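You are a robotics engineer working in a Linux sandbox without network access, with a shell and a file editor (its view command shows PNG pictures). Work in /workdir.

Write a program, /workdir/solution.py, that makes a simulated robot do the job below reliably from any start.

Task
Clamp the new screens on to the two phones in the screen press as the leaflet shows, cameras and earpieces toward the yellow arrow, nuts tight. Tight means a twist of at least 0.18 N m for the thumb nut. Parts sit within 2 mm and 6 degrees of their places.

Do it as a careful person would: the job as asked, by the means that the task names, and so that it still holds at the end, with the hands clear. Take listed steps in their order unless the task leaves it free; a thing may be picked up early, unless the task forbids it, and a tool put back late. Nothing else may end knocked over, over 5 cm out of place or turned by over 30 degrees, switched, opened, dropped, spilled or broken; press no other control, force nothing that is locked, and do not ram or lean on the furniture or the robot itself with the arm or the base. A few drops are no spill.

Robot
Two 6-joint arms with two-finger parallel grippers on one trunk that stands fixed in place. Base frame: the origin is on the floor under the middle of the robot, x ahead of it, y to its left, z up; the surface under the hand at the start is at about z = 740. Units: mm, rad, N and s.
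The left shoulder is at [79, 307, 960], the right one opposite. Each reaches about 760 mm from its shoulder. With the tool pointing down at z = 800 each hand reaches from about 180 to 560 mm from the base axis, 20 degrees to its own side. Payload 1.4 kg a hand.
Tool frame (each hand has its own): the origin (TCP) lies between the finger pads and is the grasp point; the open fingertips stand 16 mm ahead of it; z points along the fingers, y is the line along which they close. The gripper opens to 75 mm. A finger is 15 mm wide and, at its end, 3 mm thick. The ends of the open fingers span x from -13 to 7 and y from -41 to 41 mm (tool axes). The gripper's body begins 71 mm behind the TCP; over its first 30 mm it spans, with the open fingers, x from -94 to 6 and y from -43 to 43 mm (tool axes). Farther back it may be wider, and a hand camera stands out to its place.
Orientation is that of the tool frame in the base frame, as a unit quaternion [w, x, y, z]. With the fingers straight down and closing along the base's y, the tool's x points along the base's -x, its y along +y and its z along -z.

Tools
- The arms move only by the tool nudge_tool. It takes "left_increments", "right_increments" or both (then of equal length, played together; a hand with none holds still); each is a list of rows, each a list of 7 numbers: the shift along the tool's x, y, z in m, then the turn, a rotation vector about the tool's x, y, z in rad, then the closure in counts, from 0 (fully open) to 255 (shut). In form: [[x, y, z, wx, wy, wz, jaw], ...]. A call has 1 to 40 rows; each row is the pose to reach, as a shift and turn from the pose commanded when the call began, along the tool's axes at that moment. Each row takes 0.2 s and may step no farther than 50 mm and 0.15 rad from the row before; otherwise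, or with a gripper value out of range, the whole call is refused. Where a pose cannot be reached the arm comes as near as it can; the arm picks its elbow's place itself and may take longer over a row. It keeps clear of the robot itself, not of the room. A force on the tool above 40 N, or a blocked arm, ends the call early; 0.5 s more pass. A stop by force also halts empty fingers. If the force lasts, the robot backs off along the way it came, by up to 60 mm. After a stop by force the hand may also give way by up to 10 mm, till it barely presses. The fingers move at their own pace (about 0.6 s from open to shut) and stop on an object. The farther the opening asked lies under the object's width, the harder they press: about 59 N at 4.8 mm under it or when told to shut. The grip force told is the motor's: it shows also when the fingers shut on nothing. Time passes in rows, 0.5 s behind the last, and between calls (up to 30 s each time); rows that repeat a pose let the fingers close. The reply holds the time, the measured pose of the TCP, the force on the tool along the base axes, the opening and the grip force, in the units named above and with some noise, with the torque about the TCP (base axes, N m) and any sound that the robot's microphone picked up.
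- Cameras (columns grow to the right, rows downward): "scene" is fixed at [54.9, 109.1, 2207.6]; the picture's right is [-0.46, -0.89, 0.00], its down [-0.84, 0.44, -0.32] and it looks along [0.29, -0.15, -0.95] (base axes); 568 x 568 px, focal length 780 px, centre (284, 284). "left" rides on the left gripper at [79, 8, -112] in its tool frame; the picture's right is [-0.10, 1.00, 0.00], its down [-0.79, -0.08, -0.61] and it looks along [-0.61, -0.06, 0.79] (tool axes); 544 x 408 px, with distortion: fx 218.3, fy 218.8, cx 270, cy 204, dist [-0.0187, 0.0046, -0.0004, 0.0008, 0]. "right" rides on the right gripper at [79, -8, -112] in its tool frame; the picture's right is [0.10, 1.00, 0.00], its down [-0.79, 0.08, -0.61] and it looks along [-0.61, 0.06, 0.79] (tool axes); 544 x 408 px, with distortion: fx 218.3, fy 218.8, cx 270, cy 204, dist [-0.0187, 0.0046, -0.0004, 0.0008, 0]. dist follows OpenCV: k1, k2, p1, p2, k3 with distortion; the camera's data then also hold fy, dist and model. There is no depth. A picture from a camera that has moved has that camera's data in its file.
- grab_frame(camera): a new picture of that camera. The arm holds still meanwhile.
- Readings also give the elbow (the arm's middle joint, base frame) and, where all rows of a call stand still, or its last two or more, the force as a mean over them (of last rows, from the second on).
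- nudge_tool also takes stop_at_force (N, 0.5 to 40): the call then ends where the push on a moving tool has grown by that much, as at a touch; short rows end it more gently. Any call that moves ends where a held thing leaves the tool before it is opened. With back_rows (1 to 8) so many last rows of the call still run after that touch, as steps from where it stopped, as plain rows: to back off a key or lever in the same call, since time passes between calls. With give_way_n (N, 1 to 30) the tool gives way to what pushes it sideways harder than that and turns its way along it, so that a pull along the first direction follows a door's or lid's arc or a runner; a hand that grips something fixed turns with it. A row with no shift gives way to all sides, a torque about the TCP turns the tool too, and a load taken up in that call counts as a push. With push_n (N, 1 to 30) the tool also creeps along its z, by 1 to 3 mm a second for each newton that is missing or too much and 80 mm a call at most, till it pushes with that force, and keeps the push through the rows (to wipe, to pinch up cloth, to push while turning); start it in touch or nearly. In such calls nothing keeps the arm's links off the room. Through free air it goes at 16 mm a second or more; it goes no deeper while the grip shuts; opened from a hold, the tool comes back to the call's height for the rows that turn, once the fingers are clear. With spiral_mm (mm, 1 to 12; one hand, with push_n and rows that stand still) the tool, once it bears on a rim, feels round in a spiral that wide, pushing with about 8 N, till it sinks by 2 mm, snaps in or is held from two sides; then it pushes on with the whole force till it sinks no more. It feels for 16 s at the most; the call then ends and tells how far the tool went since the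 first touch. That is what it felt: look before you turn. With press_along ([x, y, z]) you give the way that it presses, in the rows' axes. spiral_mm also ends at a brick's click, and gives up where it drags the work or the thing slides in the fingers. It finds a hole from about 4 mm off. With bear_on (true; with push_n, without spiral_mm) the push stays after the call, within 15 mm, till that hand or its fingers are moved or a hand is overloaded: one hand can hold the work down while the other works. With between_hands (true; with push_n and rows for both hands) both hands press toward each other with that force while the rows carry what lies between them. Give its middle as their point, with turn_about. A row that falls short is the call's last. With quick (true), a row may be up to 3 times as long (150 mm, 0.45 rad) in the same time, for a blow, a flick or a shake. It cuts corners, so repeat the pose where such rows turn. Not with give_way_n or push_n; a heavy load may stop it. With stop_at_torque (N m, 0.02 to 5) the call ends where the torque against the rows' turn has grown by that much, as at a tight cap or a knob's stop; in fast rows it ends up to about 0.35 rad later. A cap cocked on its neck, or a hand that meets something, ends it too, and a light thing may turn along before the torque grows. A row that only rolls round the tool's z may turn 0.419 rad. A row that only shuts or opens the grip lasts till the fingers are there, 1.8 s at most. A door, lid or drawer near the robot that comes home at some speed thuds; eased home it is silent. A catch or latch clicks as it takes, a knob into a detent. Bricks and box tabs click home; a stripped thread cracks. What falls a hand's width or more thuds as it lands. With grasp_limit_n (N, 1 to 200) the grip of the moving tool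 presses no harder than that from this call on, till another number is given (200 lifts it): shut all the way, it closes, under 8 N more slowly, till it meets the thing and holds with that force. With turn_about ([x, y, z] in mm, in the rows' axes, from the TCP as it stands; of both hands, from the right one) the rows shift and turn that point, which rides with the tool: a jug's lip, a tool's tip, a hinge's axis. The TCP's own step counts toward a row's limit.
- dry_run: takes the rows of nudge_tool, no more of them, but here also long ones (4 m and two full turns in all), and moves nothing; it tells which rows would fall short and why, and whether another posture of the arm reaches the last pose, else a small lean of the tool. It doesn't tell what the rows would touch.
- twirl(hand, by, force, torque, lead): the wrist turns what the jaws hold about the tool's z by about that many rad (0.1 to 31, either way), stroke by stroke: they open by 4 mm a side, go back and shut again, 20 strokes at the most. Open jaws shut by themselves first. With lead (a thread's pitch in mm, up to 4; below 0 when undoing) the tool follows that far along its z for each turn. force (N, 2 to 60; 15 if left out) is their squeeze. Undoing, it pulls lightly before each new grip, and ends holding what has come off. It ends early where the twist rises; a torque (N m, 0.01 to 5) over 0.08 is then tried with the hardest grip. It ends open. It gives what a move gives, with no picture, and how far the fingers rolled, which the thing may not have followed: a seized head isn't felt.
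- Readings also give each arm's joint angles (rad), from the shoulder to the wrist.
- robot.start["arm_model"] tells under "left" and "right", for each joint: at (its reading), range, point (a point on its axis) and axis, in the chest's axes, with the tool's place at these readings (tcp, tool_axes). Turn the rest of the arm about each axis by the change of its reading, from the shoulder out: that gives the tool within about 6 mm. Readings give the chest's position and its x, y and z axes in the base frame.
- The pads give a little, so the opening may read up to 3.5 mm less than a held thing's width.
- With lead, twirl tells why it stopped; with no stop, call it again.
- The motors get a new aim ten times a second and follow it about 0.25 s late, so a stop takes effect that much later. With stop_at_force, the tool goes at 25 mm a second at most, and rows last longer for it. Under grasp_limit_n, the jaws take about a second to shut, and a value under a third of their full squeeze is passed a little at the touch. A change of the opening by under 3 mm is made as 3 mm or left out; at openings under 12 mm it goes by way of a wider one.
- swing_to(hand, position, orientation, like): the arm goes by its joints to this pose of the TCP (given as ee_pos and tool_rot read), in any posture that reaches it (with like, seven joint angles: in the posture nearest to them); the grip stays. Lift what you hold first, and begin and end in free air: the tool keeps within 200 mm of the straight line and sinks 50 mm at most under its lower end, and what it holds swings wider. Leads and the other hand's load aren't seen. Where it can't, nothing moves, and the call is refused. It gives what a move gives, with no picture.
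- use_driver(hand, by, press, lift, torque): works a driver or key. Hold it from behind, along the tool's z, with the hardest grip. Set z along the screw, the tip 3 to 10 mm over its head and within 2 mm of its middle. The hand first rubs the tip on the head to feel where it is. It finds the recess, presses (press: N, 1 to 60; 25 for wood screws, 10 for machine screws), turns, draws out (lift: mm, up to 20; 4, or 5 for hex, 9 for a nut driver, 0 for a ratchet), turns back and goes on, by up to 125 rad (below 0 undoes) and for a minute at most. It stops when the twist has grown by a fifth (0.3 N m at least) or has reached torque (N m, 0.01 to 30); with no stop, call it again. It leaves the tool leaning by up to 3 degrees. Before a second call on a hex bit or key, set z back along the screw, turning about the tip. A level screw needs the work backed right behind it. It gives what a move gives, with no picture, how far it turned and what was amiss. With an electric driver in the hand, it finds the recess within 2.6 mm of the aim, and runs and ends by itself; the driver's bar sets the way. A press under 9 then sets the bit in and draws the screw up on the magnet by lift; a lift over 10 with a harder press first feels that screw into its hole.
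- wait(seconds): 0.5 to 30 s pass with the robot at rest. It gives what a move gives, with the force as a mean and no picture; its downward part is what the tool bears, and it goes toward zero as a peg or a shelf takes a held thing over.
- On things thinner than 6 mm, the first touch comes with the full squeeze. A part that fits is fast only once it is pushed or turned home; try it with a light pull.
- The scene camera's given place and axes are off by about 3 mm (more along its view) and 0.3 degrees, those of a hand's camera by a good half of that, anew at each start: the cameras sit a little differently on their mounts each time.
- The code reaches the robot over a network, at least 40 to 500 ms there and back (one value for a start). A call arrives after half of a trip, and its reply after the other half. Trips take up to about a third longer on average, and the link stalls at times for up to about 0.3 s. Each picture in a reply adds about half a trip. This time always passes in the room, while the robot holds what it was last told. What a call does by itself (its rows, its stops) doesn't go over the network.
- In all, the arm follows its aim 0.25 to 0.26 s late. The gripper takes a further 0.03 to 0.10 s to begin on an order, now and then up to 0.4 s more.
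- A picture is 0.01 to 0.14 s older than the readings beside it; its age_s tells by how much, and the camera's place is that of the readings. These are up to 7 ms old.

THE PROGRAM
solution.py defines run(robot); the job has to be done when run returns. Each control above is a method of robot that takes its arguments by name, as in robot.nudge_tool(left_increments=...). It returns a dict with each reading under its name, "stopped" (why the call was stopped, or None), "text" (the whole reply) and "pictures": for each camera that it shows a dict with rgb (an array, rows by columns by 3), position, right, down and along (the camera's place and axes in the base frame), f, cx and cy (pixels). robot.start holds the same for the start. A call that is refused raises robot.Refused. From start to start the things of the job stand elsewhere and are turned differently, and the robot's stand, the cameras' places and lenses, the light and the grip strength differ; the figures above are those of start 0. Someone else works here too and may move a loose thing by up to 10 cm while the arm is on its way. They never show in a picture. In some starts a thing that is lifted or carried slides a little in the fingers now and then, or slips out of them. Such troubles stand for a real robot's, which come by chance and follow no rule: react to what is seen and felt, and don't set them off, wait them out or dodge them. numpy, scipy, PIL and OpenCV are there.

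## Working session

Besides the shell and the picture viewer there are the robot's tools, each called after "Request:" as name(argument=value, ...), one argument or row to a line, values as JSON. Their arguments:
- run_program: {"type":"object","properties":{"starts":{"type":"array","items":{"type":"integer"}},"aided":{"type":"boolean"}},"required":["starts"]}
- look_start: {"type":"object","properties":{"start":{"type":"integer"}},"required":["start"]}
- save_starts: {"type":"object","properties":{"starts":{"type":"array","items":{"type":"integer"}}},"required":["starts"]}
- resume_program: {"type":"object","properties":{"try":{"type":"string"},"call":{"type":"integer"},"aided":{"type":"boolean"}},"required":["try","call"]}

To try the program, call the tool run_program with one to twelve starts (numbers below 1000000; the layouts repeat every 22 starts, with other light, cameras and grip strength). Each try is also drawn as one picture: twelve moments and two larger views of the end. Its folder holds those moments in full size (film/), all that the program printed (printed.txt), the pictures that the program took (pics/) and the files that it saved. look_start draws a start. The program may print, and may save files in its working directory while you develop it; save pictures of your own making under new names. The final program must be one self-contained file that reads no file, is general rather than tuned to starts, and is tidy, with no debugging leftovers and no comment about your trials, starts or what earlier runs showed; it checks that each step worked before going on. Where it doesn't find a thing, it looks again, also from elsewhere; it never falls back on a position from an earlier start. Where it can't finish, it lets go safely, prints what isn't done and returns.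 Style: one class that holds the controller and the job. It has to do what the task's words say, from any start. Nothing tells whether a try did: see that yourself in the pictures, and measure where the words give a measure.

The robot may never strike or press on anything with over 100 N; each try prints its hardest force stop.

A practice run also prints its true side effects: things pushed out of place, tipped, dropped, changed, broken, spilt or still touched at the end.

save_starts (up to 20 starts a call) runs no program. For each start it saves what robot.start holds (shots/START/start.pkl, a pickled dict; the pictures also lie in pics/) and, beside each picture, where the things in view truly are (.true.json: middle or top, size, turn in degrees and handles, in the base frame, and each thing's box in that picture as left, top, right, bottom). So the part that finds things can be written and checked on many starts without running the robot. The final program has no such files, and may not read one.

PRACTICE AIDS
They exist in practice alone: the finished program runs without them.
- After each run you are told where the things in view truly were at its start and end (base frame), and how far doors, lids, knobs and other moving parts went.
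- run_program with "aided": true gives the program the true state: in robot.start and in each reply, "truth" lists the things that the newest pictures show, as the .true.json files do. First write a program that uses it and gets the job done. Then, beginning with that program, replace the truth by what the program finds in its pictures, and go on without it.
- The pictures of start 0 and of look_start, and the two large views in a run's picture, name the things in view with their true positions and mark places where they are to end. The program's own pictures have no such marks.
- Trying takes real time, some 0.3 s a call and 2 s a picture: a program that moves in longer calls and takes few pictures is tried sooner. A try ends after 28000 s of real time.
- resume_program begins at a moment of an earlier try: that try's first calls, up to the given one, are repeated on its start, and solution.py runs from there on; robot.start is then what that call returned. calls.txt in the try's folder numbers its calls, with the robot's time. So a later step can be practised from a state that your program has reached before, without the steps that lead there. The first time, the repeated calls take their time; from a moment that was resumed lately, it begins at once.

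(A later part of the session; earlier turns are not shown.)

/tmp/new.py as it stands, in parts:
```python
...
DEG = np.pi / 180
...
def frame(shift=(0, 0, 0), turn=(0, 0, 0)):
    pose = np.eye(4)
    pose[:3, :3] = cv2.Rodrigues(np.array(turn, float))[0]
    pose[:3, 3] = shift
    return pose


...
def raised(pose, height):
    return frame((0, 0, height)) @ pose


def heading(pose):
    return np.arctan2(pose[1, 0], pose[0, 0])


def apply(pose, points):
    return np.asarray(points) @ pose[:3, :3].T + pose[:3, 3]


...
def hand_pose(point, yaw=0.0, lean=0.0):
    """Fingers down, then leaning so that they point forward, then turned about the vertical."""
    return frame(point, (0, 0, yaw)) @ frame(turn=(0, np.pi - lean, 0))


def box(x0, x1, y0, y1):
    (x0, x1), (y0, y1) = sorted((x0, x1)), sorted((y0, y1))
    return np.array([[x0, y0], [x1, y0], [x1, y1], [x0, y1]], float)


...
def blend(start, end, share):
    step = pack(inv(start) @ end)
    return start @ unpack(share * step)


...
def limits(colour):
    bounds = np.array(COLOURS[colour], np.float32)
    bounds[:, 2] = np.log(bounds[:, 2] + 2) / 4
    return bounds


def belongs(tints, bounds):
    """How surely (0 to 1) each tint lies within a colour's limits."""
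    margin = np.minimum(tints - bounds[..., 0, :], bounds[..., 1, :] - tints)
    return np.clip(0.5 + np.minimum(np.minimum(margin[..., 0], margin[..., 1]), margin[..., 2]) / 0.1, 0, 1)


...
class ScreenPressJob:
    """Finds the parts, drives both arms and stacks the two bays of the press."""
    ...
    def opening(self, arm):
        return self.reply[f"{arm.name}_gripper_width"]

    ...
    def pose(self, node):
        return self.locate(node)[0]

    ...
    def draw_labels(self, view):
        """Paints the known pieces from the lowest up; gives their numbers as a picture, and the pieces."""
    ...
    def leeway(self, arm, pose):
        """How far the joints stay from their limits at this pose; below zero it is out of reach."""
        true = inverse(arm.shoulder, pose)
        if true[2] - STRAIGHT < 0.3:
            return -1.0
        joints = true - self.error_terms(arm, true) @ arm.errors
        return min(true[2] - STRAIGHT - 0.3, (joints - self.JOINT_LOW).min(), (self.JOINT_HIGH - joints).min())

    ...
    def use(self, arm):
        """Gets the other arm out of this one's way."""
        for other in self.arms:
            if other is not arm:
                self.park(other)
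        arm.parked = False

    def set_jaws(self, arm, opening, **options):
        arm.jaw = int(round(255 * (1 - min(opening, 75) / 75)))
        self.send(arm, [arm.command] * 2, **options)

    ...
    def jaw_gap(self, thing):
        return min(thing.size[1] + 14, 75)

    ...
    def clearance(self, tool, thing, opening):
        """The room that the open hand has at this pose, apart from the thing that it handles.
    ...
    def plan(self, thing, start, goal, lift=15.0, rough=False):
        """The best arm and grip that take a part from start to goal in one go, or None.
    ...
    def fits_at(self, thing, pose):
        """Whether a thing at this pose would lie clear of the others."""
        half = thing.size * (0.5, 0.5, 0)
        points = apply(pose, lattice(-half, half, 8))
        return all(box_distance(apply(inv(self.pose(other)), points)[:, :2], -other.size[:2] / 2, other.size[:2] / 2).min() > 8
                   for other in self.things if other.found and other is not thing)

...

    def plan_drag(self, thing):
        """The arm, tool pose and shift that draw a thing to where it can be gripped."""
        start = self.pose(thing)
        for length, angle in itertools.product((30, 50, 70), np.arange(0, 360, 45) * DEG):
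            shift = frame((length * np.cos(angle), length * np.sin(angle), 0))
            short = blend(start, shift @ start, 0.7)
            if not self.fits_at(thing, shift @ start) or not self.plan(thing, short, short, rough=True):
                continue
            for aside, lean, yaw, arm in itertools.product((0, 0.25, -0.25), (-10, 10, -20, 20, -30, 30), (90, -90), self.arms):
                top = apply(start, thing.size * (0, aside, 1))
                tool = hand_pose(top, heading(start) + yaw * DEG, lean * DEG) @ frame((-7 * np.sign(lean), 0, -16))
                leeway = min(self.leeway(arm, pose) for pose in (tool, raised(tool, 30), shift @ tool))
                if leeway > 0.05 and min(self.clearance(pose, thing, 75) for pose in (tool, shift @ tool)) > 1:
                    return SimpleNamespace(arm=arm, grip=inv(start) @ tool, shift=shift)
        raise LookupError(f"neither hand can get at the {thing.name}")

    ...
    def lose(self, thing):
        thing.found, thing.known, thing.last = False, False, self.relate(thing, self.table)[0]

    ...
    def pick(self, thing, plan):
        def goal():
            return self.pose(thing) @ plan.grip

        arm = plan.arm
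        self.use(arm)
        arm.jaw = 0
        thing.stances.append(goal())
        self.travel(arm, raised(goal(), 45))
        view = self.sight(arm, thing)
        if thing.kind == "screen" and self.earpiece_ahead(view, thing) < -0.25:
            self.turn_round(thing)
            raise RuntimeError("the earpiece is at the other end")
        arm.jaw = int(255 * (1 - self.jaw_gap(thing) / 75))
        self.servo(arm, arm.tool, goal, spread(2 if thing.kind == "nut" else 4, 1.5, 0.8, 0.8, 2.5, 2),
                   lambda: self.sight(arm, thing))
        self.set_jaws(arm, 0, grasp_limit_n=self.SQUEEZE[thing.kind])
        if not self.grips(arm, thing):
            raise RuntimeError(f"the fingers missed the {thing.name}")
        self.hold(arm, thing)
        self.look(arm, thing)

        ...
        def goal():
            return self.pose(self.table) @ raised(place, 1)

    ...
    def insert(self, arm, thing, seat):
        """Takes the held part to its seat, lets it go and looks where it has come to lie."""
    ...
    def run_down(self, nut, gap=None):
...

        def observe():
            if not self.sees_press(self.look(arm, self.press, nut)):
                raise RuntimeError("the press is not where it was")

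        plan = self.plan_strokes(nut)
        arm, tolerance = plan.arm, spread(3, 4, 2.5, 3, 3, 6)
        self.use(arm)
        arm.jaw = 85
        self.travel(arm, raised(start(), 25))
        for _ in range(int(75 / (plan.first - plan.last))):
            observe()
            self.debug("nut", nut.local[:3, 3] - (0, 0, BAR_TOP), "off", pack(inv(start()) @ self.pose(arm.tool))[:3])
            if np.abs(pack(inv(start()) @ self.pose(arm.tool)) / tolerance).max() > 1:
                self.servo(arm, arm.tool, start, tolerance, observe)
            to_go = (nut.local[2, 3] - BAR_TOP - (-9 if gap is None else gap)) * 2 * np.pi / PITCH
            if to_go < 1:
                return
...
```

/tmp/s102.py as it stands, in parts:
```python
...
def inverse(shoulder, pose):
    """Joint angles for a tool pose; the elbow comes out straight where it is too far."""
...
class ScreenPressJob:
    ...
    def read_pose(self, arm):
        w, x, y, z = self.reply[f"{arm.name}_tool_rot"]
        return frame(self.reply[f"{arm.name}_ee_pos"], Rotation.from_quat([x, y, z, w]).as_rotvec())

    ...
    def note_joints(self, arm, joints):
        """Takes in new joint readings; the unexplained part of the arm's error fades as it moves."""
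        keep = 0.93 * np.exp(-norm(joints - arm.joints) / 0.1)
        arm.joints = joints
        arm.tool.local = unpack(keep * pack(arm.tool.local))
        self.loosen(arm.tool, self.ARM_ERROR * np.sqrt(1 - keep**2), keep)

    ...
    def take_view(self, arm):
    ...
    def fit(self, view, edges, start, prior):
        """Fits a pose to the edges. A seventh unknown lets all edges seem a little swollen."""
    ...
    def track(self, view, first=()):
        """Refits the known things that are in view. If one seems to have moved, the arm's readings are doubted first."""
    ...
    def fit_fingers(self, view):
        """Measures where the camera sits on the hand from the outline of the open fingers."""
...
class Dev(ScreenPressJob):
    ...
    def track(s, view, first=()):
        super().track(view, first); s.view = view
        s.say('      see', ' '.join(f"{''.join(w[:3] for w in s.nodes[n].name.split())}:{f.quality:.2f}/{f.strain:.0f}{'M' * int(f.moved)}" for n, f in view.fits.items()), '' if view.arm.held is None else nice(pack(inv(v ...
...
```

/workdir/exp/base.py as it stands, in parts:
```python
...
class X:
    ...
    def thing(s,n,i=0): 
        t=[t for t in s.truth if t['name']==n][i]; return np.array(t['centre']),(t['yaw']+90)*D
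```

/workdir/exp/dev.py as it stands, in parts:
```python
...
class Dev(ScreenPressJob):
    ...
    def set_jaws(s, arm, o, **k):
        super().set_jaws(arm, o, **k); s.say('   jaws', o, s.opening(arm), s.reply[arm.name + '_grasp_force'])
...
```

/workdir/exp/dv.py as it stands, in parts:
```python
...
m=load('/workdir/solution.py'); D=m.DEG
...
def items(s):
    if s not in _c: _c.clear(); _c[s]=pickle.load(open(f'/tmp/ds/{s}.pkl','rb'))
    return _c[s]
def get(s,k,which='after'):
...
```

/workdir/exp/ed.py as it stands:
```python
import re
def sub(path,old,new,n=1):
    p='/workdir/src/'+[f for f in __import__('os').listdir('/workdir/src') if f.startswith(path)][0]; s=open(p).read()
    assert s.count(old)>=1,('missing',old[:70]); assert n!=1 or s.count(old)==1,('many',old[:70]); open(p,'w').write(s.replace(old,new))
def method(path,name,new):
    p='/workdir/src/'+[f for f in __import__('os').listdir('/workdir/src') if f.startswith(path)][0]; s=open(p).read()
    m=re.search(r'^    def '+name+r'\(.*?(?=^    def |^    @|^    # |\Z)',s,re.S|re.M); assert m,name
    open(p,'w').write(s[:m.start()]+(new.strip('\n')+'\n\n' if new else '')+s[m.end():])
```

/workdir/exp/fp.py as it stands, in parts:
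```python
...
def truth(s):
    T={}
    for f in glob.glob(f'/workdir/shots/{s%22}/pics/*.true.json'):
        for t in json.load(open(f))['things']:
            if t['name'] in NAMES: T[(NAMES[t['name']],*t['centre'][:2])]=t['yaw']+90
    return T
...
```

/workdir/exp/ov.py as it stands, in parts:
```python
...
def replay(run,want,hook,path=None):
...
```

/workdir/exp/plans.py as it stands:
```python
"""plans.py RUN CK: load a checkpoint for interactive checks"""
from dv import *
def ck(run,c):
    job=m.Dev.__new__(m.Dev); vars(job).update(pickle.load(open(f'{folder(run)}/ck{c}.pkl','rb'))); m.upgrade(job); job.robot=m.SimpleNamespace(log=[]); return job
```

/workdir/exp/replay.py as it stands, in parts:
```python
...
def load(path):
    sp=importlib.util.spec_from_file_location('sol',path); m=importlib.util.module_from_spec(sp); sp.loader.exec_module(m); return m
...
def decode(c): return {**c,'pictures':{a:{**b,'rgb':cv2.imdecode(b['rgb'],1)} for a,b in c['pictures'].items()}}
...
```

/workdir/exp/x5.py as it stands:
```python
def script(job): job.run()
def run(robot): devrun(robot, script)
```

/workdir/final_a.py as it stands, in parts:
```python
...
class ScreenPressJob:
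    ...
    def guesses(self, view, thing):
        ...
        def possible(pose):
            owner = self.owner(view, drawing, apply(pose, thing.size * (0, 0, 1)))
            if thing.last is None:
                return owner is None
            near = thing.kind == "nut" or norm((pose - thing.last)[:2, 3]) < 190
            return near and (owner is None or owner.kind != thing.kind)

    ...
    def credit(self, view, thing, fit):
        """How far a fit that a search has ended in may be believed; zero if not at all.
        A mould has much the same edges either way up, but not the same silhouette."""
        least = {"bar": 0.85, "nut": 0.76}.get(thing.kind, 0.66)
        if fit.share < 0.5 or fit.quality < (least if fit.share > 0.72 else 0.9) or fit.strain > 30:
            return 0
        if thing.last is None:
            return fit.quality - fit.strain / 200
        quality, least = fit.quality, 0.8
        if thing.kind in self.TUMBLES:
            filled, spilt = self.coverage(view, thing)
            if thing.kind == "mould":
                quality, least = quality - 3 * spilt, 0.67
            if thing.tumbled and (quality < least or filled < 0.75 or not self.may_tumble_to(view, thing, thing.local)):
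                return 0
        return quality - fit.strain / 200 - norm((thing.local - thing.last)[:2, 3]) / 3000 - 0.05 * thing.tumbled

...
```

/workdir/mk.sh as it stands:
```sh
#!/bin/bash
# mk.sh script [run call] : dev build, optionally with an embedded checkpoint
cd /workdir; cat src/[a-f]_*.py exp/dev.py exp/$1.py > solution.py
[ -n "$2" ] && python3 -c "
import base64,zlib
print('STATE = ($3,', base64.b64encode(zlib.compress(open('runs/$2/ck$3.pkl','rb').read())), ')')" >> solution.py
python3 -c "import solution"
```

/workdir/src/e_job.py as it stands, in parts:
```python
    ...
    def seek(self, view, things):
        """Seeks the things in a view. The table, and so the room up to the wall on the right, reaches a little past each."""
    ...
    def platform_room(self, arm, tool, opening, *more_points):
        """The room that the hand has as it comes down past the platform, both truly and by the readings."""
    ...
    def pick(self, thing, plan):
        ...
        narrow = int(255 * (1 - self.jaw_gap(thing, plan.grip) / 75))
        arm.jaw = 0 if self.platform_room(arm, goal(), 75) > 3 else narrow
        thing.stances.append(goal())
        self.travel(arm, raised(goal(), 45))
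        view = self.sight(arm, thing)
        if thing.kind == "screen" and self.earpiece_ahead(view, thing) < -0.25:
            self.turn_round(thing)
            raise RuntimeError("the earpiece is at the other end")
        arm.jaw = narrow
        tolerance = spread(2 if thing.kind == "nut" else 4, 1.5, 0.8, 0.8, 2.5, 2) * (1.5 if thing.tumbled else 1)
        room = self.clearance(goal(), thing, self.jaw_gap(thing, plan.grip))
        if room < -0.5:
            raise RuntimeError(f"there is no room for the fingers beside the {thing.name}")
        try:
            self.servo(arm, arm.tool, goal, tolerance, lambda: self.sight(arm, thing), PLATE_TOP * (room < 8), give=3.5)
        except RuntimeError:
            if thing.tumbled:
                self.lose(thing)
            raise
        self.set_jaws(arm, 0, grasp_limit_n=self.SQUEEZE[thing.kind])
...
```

```bash
cd /workdir && python3 - <<'EOF'
import sys; sys.path.insert(0,'exp')
from ed import *
method('e','plan_drag','''
    def press_stances(self, thing):
        """The ways to set both open fingertips on top of a thing. To press on it, the hand is sent well below them."""
        start = self.pose(thing)
        spots = itertools.product((0, 0.2, -0.2), (0, 0.28, -0.28))
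        for (along, across), lean, yaw, arm in itertools.product(spots, range(-25, 31, 5), (90, -90), self.arms):
            top = apply(start, thing.size * (along, across, 1))
            tool = hand_pose(top, heading(start) + yaw * DEG, lean * DEG) @ frame((-7 * np.sign(lean), 0, -16))
            if min(self.leeway(arm, tool), self.leeway(arm, raised(tool, 30))) > 0.05:
                room = min(self.platform_room(arm, raised(tool, -15), 75), self.clearance(tool, thing, 75) - 2)
                if room > 1:
                    yield SimpleNamespace(arm=arm, tool=tool, grip=inv(start) @ tool, room=room,
                                          cost=20 * abs(along) + 6 * abs(across) + abs(lean) / 10)

    def plan_drag(self, thing):
        """The arm, tool pose and shift that draw a thing to where it can be gripped; at worst it may shove a nut along."""
        start, stances = self.pose(thing), list(self.press_stances(thing))
        angles = np.array([0, 30, -30, 180, 90, -90, 60, -60, 135, -135]) * DEG
        moves = [*itertools.product((20, 8), angles, (50, 70, 30)), *itertools.product([1], angles, (25, 45))]
        for gap, angle, length in moves if stances else ():
            shift = frame((length * np.cos(angle), length * np.sin(angle), 0))
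            short = blend(start, shift @ start, 0.8)
            if not (self.fits_at(thing, shift @ start, gap, self.nuts * (gap == 1)) and self.plan(thing, short, short)):
                continue
            best = (np.inf, None)
            for stance in stances:
                way = [blend(stance.tool, shift @ stance.tool, share) for share in np.linspace(0, 1, 7)[1:]]
                if min(self.leeway(stance.arm, pose) for pose in way) > 0.05:
                    room = min(stance.room, *[self.clearance(pose, thing, 75) - 2 for pose in way])
                    if room > 1 and stance.cost - min(room, 8) < best[0]:
                        best = (stance.cost - min(room, 8), stance)
            if best[1]:
                return SimpleNamespace(arm=best[1].arm, grip=best[1].grip, shift=shift)
        self.lose(thing)
        raise RuntimeError(f"neither hand can get at the {thing.name}")
''')
sub('e','''        arm = plan.arm
        self.use(arm)
        narrow = int(255 * (1 - self.jaw_gap(thing, plan.grip) / 75))
        arm.jaw = 0 if self.platform_room(arm, goal(), 75) > 3 else narrow
        thing.stances.append(goal())
''','''        arm, gap = plan.arm, self.jaw_gap(thing, plan.grip)
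        self.use(arm)
        arm.jaw = 0
        if self.platform_room(arm, goal(), 75) < 3:
            self.set_jaws(arm, gap)
        thing.stances.append(goal())
''')
sub('e','''        arm.jaw = narrow
''','''        arm.jaw = closure(gap)
''')
sub('e','''        room = self.clearance(goal(), thing, self.jaw_gap(thing, plan.grip))
        if room < -0.5:''','''        room = self.clearance(goal(), thing, gap)
        if room < -0.5:''')
sub('d','''        arm.jaw = int(round(255 * (1 - min(opening, 75) / 75)))
''','''        arm.jaw = closure(opening)
''')
sub('f','''        arm.jaw = 85
''','''        arm.jaw = closure(50)
''')
sub('a','''def box(x0, x1, y0, y1):''','''def closure(opening):
    """The gripper's count for an opening."""
    return int(round(255 * (1 - min(opening, 75) / 75)))


def box(x0, x1, y0, y1):''')
EOF
cat src/[a-f]_*.py exp/dev.py exp/x5.py > /tmp/new.py; cd exp; cat > w3.py <<'EOF'
import dv; dv.m=dv.load('/tmp/new.py')
from plans import *
import time
j=ck('048_start100',0); t=[b for b in j.bars if not b.done][0]; L=t.local.copy()
for berth in (5,7,9,11):
  for dx in (0,-4):
    j.berth=berth; t0=time.time(); t.local=m.frame((dx,0,0))@L; t.found=True
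    try: p=j.plan_drag(t); T=j.pose(t)@p.grip; print(berth,dx,p.arm.name,p.shift[:2,3],T[:3,3],np.round(T[:3,2]*57),m.apply(p.grip,(0,0,16)),'%.0fs'%(time.time()-t0))
    except RuntimeError as e: print(berth,dx,e,'%.0fs'%(time.time()-t0))
EOF
python3 w3.py; ls /tmp/sv | wc -l
```

```text
5 0 right [50.  0.] [ 195.1 -132.8  762. ] [-15.   1. -55.] [-0.  -1.6 11.8] 2s
5 -4 right [50.  0.] [ 191.1 -132.8  762. ] [-15.   1. -55.] [-0.  -1.6 11.8] 2s
7 0 right [50.  0.] [ 195.1 -132.8  762. ] [-15.   1. -55.] [-0.  -1.6 11.8] 2s
7 -4 right [50.  0.] [194.8 -96.2 762. ] [-15.   1. -55.] [36.8 -1.6 11.8] 2s
9 0 neither hand can get at the bar 2s
9 -4 neither hand can get at the bar 54s
11 0 neither hand can get at the bar 2s
11 -4 neither hand can get at the bar 39s
115
```

```bash
cd /workdir/exp && cat /tmp/bash_jobs.1000/4faa8a55a685/stdout; cat > fp2.py <<'EOF'
import pickle,numpy as np,collections
R=pickle.load(open('/tmp/fp0.pkl','rb'))+pickle.load(open('/tmp/fp1.pkl','rb'))
np.set_printoptions(precision=2,suppress=True,linewidth=200)
print(len(R),len({r[0] for r in R}))
for name in sorted({r[2] for r in R}):
    A=[r for r in R if r[2]==name and r[6]>0]
    best={}
    for r in A:
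        k=(r[0],r[1],round(r[4]/70),round(r[5]/70)) if r[3]>35 or name in('nut','bar','pad') else (r[0],r[1])
        if k not in best or r[6]>best[k][6]: best[k]=r
    T=np.array([r[6:] for r in best.values() if r[3]<35]); F=[r for r in best.values() if r[3]>=35]
    print(name,len(T),'true pct 0/2/10/50: q',np.percentile(T[:,1],[0,2,10,50]),'clar',np.percentile(T[:,4],[0,2,10,50]),'pur',np.percentile(T[:,5],[0,2,10,50]),'false',len(F))
    for r in sorted(F,key=lambda r:-r[6])[:7]: print('    ',r[0],r[1],np.array(r[3:6]).round(),np.array(r[6:]))
EOF
python3 fp2.py
```

```text
115
3317 115
bar 233 true pct 0/2/10/50: q [0.85 0.91 0.96 1.  ] clar [0.46 0.51 0.58 0.69] pur [0.88 0.91 0.96 0.99] false 0
black screen 114 true pct 0/2/10/50: q [0.67 0.69 0.74 0.9 ] clar [0.36 0.37 0.39 0.5 ] pur [0.87 0.87 0.88 0.95] false 3
     048_start98 7 [ 387.  728. -280.] [  0.68   0.69   1.     1.92   0.38   0.35 561.69]
     034_start3 11 [ 42. 571.  91.] [  0.66   0.68   0.73   2.42   0.37   0.64 508.32]
     033_start3 11 [ 40. 573.  91.] [  0.65   0.66   0.73   2.85   0.38   0.65 508.66]
blue mould 114 true pct 0/2/10/50: q [0.66 0.67 0.74 0.89] clar [0.33 0.37 0.44 0.59] pur [0.72 0.76 0.78 0.81] false 0
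blue phone 114 true pct 0/2/10/50: q [0.85 0.87 0.91 0.96] clar [0.53 0.57 0.62 0.71] pur [0.74 0.76 0.78 0.87] false 0
nut 454 true pct 0/2/10/50: q [0.77 0.84 0.9  0.97] clar [0.4  0.44 0.48 0.55] pur [0.8  0.85 0.89 0.93] false 0
pad 229 true pct 0/2/10/50: q [0.78 0.81 0.92 1.  ] clar [0.56 0.61 0.65 0.73] pur [0.86 0.87 0.89 0.95] false 0
press 115 true pct 0/2/10/50: q [0.94 0.95 0.97 0.98] clar [0.69 0.72 0.74 0.77] pur [0.67 0.88 0.9  0.92] false 0
red mould 115 true pct 0/2/10/50: q [0.82 0.84 0.88 0.93] clar [0.46 0.52 0.54 0.58] pur [0.88 0.94 0.95 0.96] false 0
red phone 115 true pct 0/2/10/50: q [0.83 0.87 0.92 0.96] clar [0.53 0.68 0.71 0.76] pur [0.   0.8  0.81 0.84] false 0
white screen 115 true pct 0/2/10/50: q [0.9  0.94 0.96 0.98] clar [0.52 0.59 0.66 0.71] pur [0.82 0.87 0.89 0.9 ] false 10
     048_start102 7 [ 298.  743. -310.] [  0.78   0.78   1.     0.53   0.52   0.56 560.41]
     035_start78 7 [ 314.  653. -232.] [  0.76   0.77   1.     1.88   0.59   0.55 500.18]
     045_start10 11 [ 287.  712. -301.] [  0.73   0.74   1.     2.32   0.52   0.57 459.68]
     039_start2 11 [ 301.  691. -247.] [  0.71   0.71   1.     0.38   0.55   0.54 446.43]
     039_start1 7 [ 410.  668. -281.] [  0.7    0.71   1.     1.13   0.49   0.53 507.98]
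     045_start12 7 [ 331.  657. -212.] [  0.67   0.67   1.     1.64   0.47   0.56 504.89]
     039_start10 11 [ 289.  713. -298.] [  0.66   0.67   1.     1.66   0.48   0.56 460.15]
```

```bash
cd /workdir && python3 - <<'EOF'
import sys; sys.path.insert(0,'exp')
from ed import *
method('c','coverage','''
    def coverage(self, view, thing):
        """The share of a thing's pixels that have the right colour, and how much of its colour spills over its outline."""
        labels, order = self.draw_labels(view)
        colour = thing.pieces[0].colour
        bounds = np.array([limits(colour)] + [limits(owner is thing and piece.colour or colour) for owner, piece, _ in order])
        own = np.array([False] + [owner is thing for owner, _, _ in order])[labels]
        alike = np.array([False] + [piece.colour == colour for _, piece, _ in order])[labels]
        around = (cv2.dilate(own.astype(np.uint8), np.ones((15, 15))) > 0) & ~own & ~alike
        parts = own & (view.free > 0), around & (view.free > 0)
        return [belongs(view.tints[part], bounds[labels[part]]).sum() / (parts[0].sum() + 1) for part in parts]
''')
EOF
cat src/[a-f]_*.py exp/dev.py exp/x5.py > /tmp/new.py; cd exp; cat > w4.py <<'EOF'
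"""coverage of tracked screens that lie on the table or in the press"""
import dv; dv.m=dv.load('/tmp/new.py')
from dv import *
from ov import replay
m=dv.m
for run in sys.argv[1:]:
    S={}
    def hook(o,s,view,k):
        for t in s.screens:
            f=view.fits.get(t.number)
            if f and f.share>.6 and t is not view.arm.held and not any(p.done for p in s.pads):
                S.setdefault((t.name[0],t.parent is s.press),[]).append(m.ScreenPressJob.coverage(s,view,t)[0])
    replay(run,range(1,175),hook)
    print(run,{k:' '.join('%.2f'%x for x in np.percentile(v,[0,50])) for k,v in sorted(S.items())},flush=True)
EOF
export OMP_NUM_THREADS=1; (timeout 560 python3 w4.py 048_start{89,96,98,90,109} 035_start{35,37,40} & timeout 560 python3 w4.py 048_start{93,105,94,88,91} 035_start{41,86,67}; wait) 2>&1 | tail -20
```

```text
048_start89 {('b', False): '0.85 0.97', ('b', True): '0.98 0.98', ('w', False): '0.91 0.95', ('w', True): '0.92 0.94'}
048_start93 {('b', False): '0.05 0.57', ('w', False): '0.87 0.95', ('w', True): '0.90 0.90'}
048_start96 {('b', False): '0.08 0.38', ('w', False): '0.89 0.96', ('w', True): '0.76 0.87'}
048_start105 {('b', False): '0.53 0.69', ('w', False): '0.92 0.96'}
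048_start98 {('b', False): '0.05 0.46', ('b', True): '0.98 0.98', ('w', False): '0.92 0.95', ('w', True): '0.76 0.90'}
048_start90 {('b', False): '0.34 0.73', ('b', True): '0.97 0.97', ('w', False): '0.91 0.94', ('w', True): '0.92 0.94'}
048_start94 {('b', False): '0.48 0.82', ('b', True): '0.92 0.95', ('w', False): '0.89 0.95', ('w', True): '0.80 0.91'}
048_start88 {('b', False): '0.40 0.80', ('w', False): '0.62 0.95', ('w', True): '0.89 0.91'}
048_start109 {('b', False): '0.30 0.83', ('b', True): '0.98 0.98', ('w', False): '0.51 0.80'}
035_start35 {('b', False): '0.80 0.90', ('w', False): '0.56 0.89', ('w', True): '0.93 0.93'}
048_start91 {('b', False): '0.14 0.54', ('w', False): '0.89 0.94', ('w', True): '0.87 0.91'}
035_start37 {('b', False): '0.84 0.94', ('b', True): '0.95 0.96', ('w', False): '0.95 0.96', ('w', True): '0.92 0.93'}
035_start41 {('b', False): '0.86 0.93', ('w', False): '0.93 0.95', ('w', True): '0.94 0.94'}
035_start40 {('b', False): '0.16 0.68', ('b', True): '0.99 0.99', ('w', False): '0.91 0.97', ('w', True): '0.82 0.87'}
035_start86 {('b', False): '0.91 0.97', ('b', True): '0.94 0.97', ('w', False): '0.92 0.96', ('w', True): '0.93 0.93'}
035_start67 {('b', False): '0.78 0.94', ('b', True): '0.98 0.98', ('w', False): '0.88 0.94', ('w', True): '0.91 0.93'}
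```

```bash
cd /workdir && python3 - <<'EOF'
import sys; sys.path.insert(0,'exp')
from ed import *
sub('c','''        A mould has much the same edges either way up, but not the same silhouette."""
''','''        A drawing on the leaflet can have a screen's outline, but not its even colours.
        A mould has much the same edges either way up, but not the same silhouette."""
''')
sub('c','''        if thing.last is None:
            return fit.quality - fit.strain / 200
''','''        if thing.kind == "screen" and fit.quality < 0.88 and self.coverage(view, thing)[0] < 0.7:
            return 0
        if thing.last is None:
            return fit.quality - fit.strain / 200
''')
EOF
./mk.sh x5; cd exp; cat > fp3.py <<'EOF'
"""survey with the current code on all logged survey views: wrong or missing things"""
from fp import *
n=0
for f in sorted(glob.glob('/tmp/sv/*.pkl'))[int(sys.argv[1])::2]:
    st,V=pickle.load(open(f,'rb')); s=int(f[:-4].split('start')[-1]); T=truth(s); cur=[None]
    job=m.ScreenPressJob(m.SimpleNamespace(start=st,grab_frame=lambda **k:decode(cur[0])))
    for i,h,rep,c in V:
        job.reply=rep; cur[0]=c; arm=[a for a in job.arms if a.name==h][0]
        job.note_joints(arm,m.inverse(arm.shoulder,job.read_pose(arm)))
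        view=job.take_view(arm); job.fit_fingers(view); job.track(view); job.seek(view,job.things)
    bad=[]
    for t in job.things:
        P=job.pose(t); d=min([np.hypot(P[0,3]-x,P[1,3]-y) for (nm,x,y) in T if nm==t.name]+[999])
        if not t.found: bad.append(t.name+' missing')
        elif d>22: bad.append(f'{t.name} {d:.0f}')
    n+=1
    if bad: print(os.path.basename(f),len(V),bad,flush=True)
print(n)
EOF
export OMP_NUM_THREADS=1; (timeout 570 python3 fp3.py 0 & timeout 570 python3 fp3.py 1; wait) 2>&1 | tail -30; python3 srch.py 048_start102 11 155 | grep screen
```

```text
026_start38.pkl 6 ['blue phone missing', 'blue mould missing', 'pad missing', 'black screen missing']
58
57
11 black screen False 1 0s 0.70,0.58,0.9,7,0
155 black screen False 2 0s 0.76,0.61,0.8,2,3
```

```bash
cd /workdir && ./mk.sh x5 && rm -rf src_049 && cp -r src src_049
```

```text
(no output)
```

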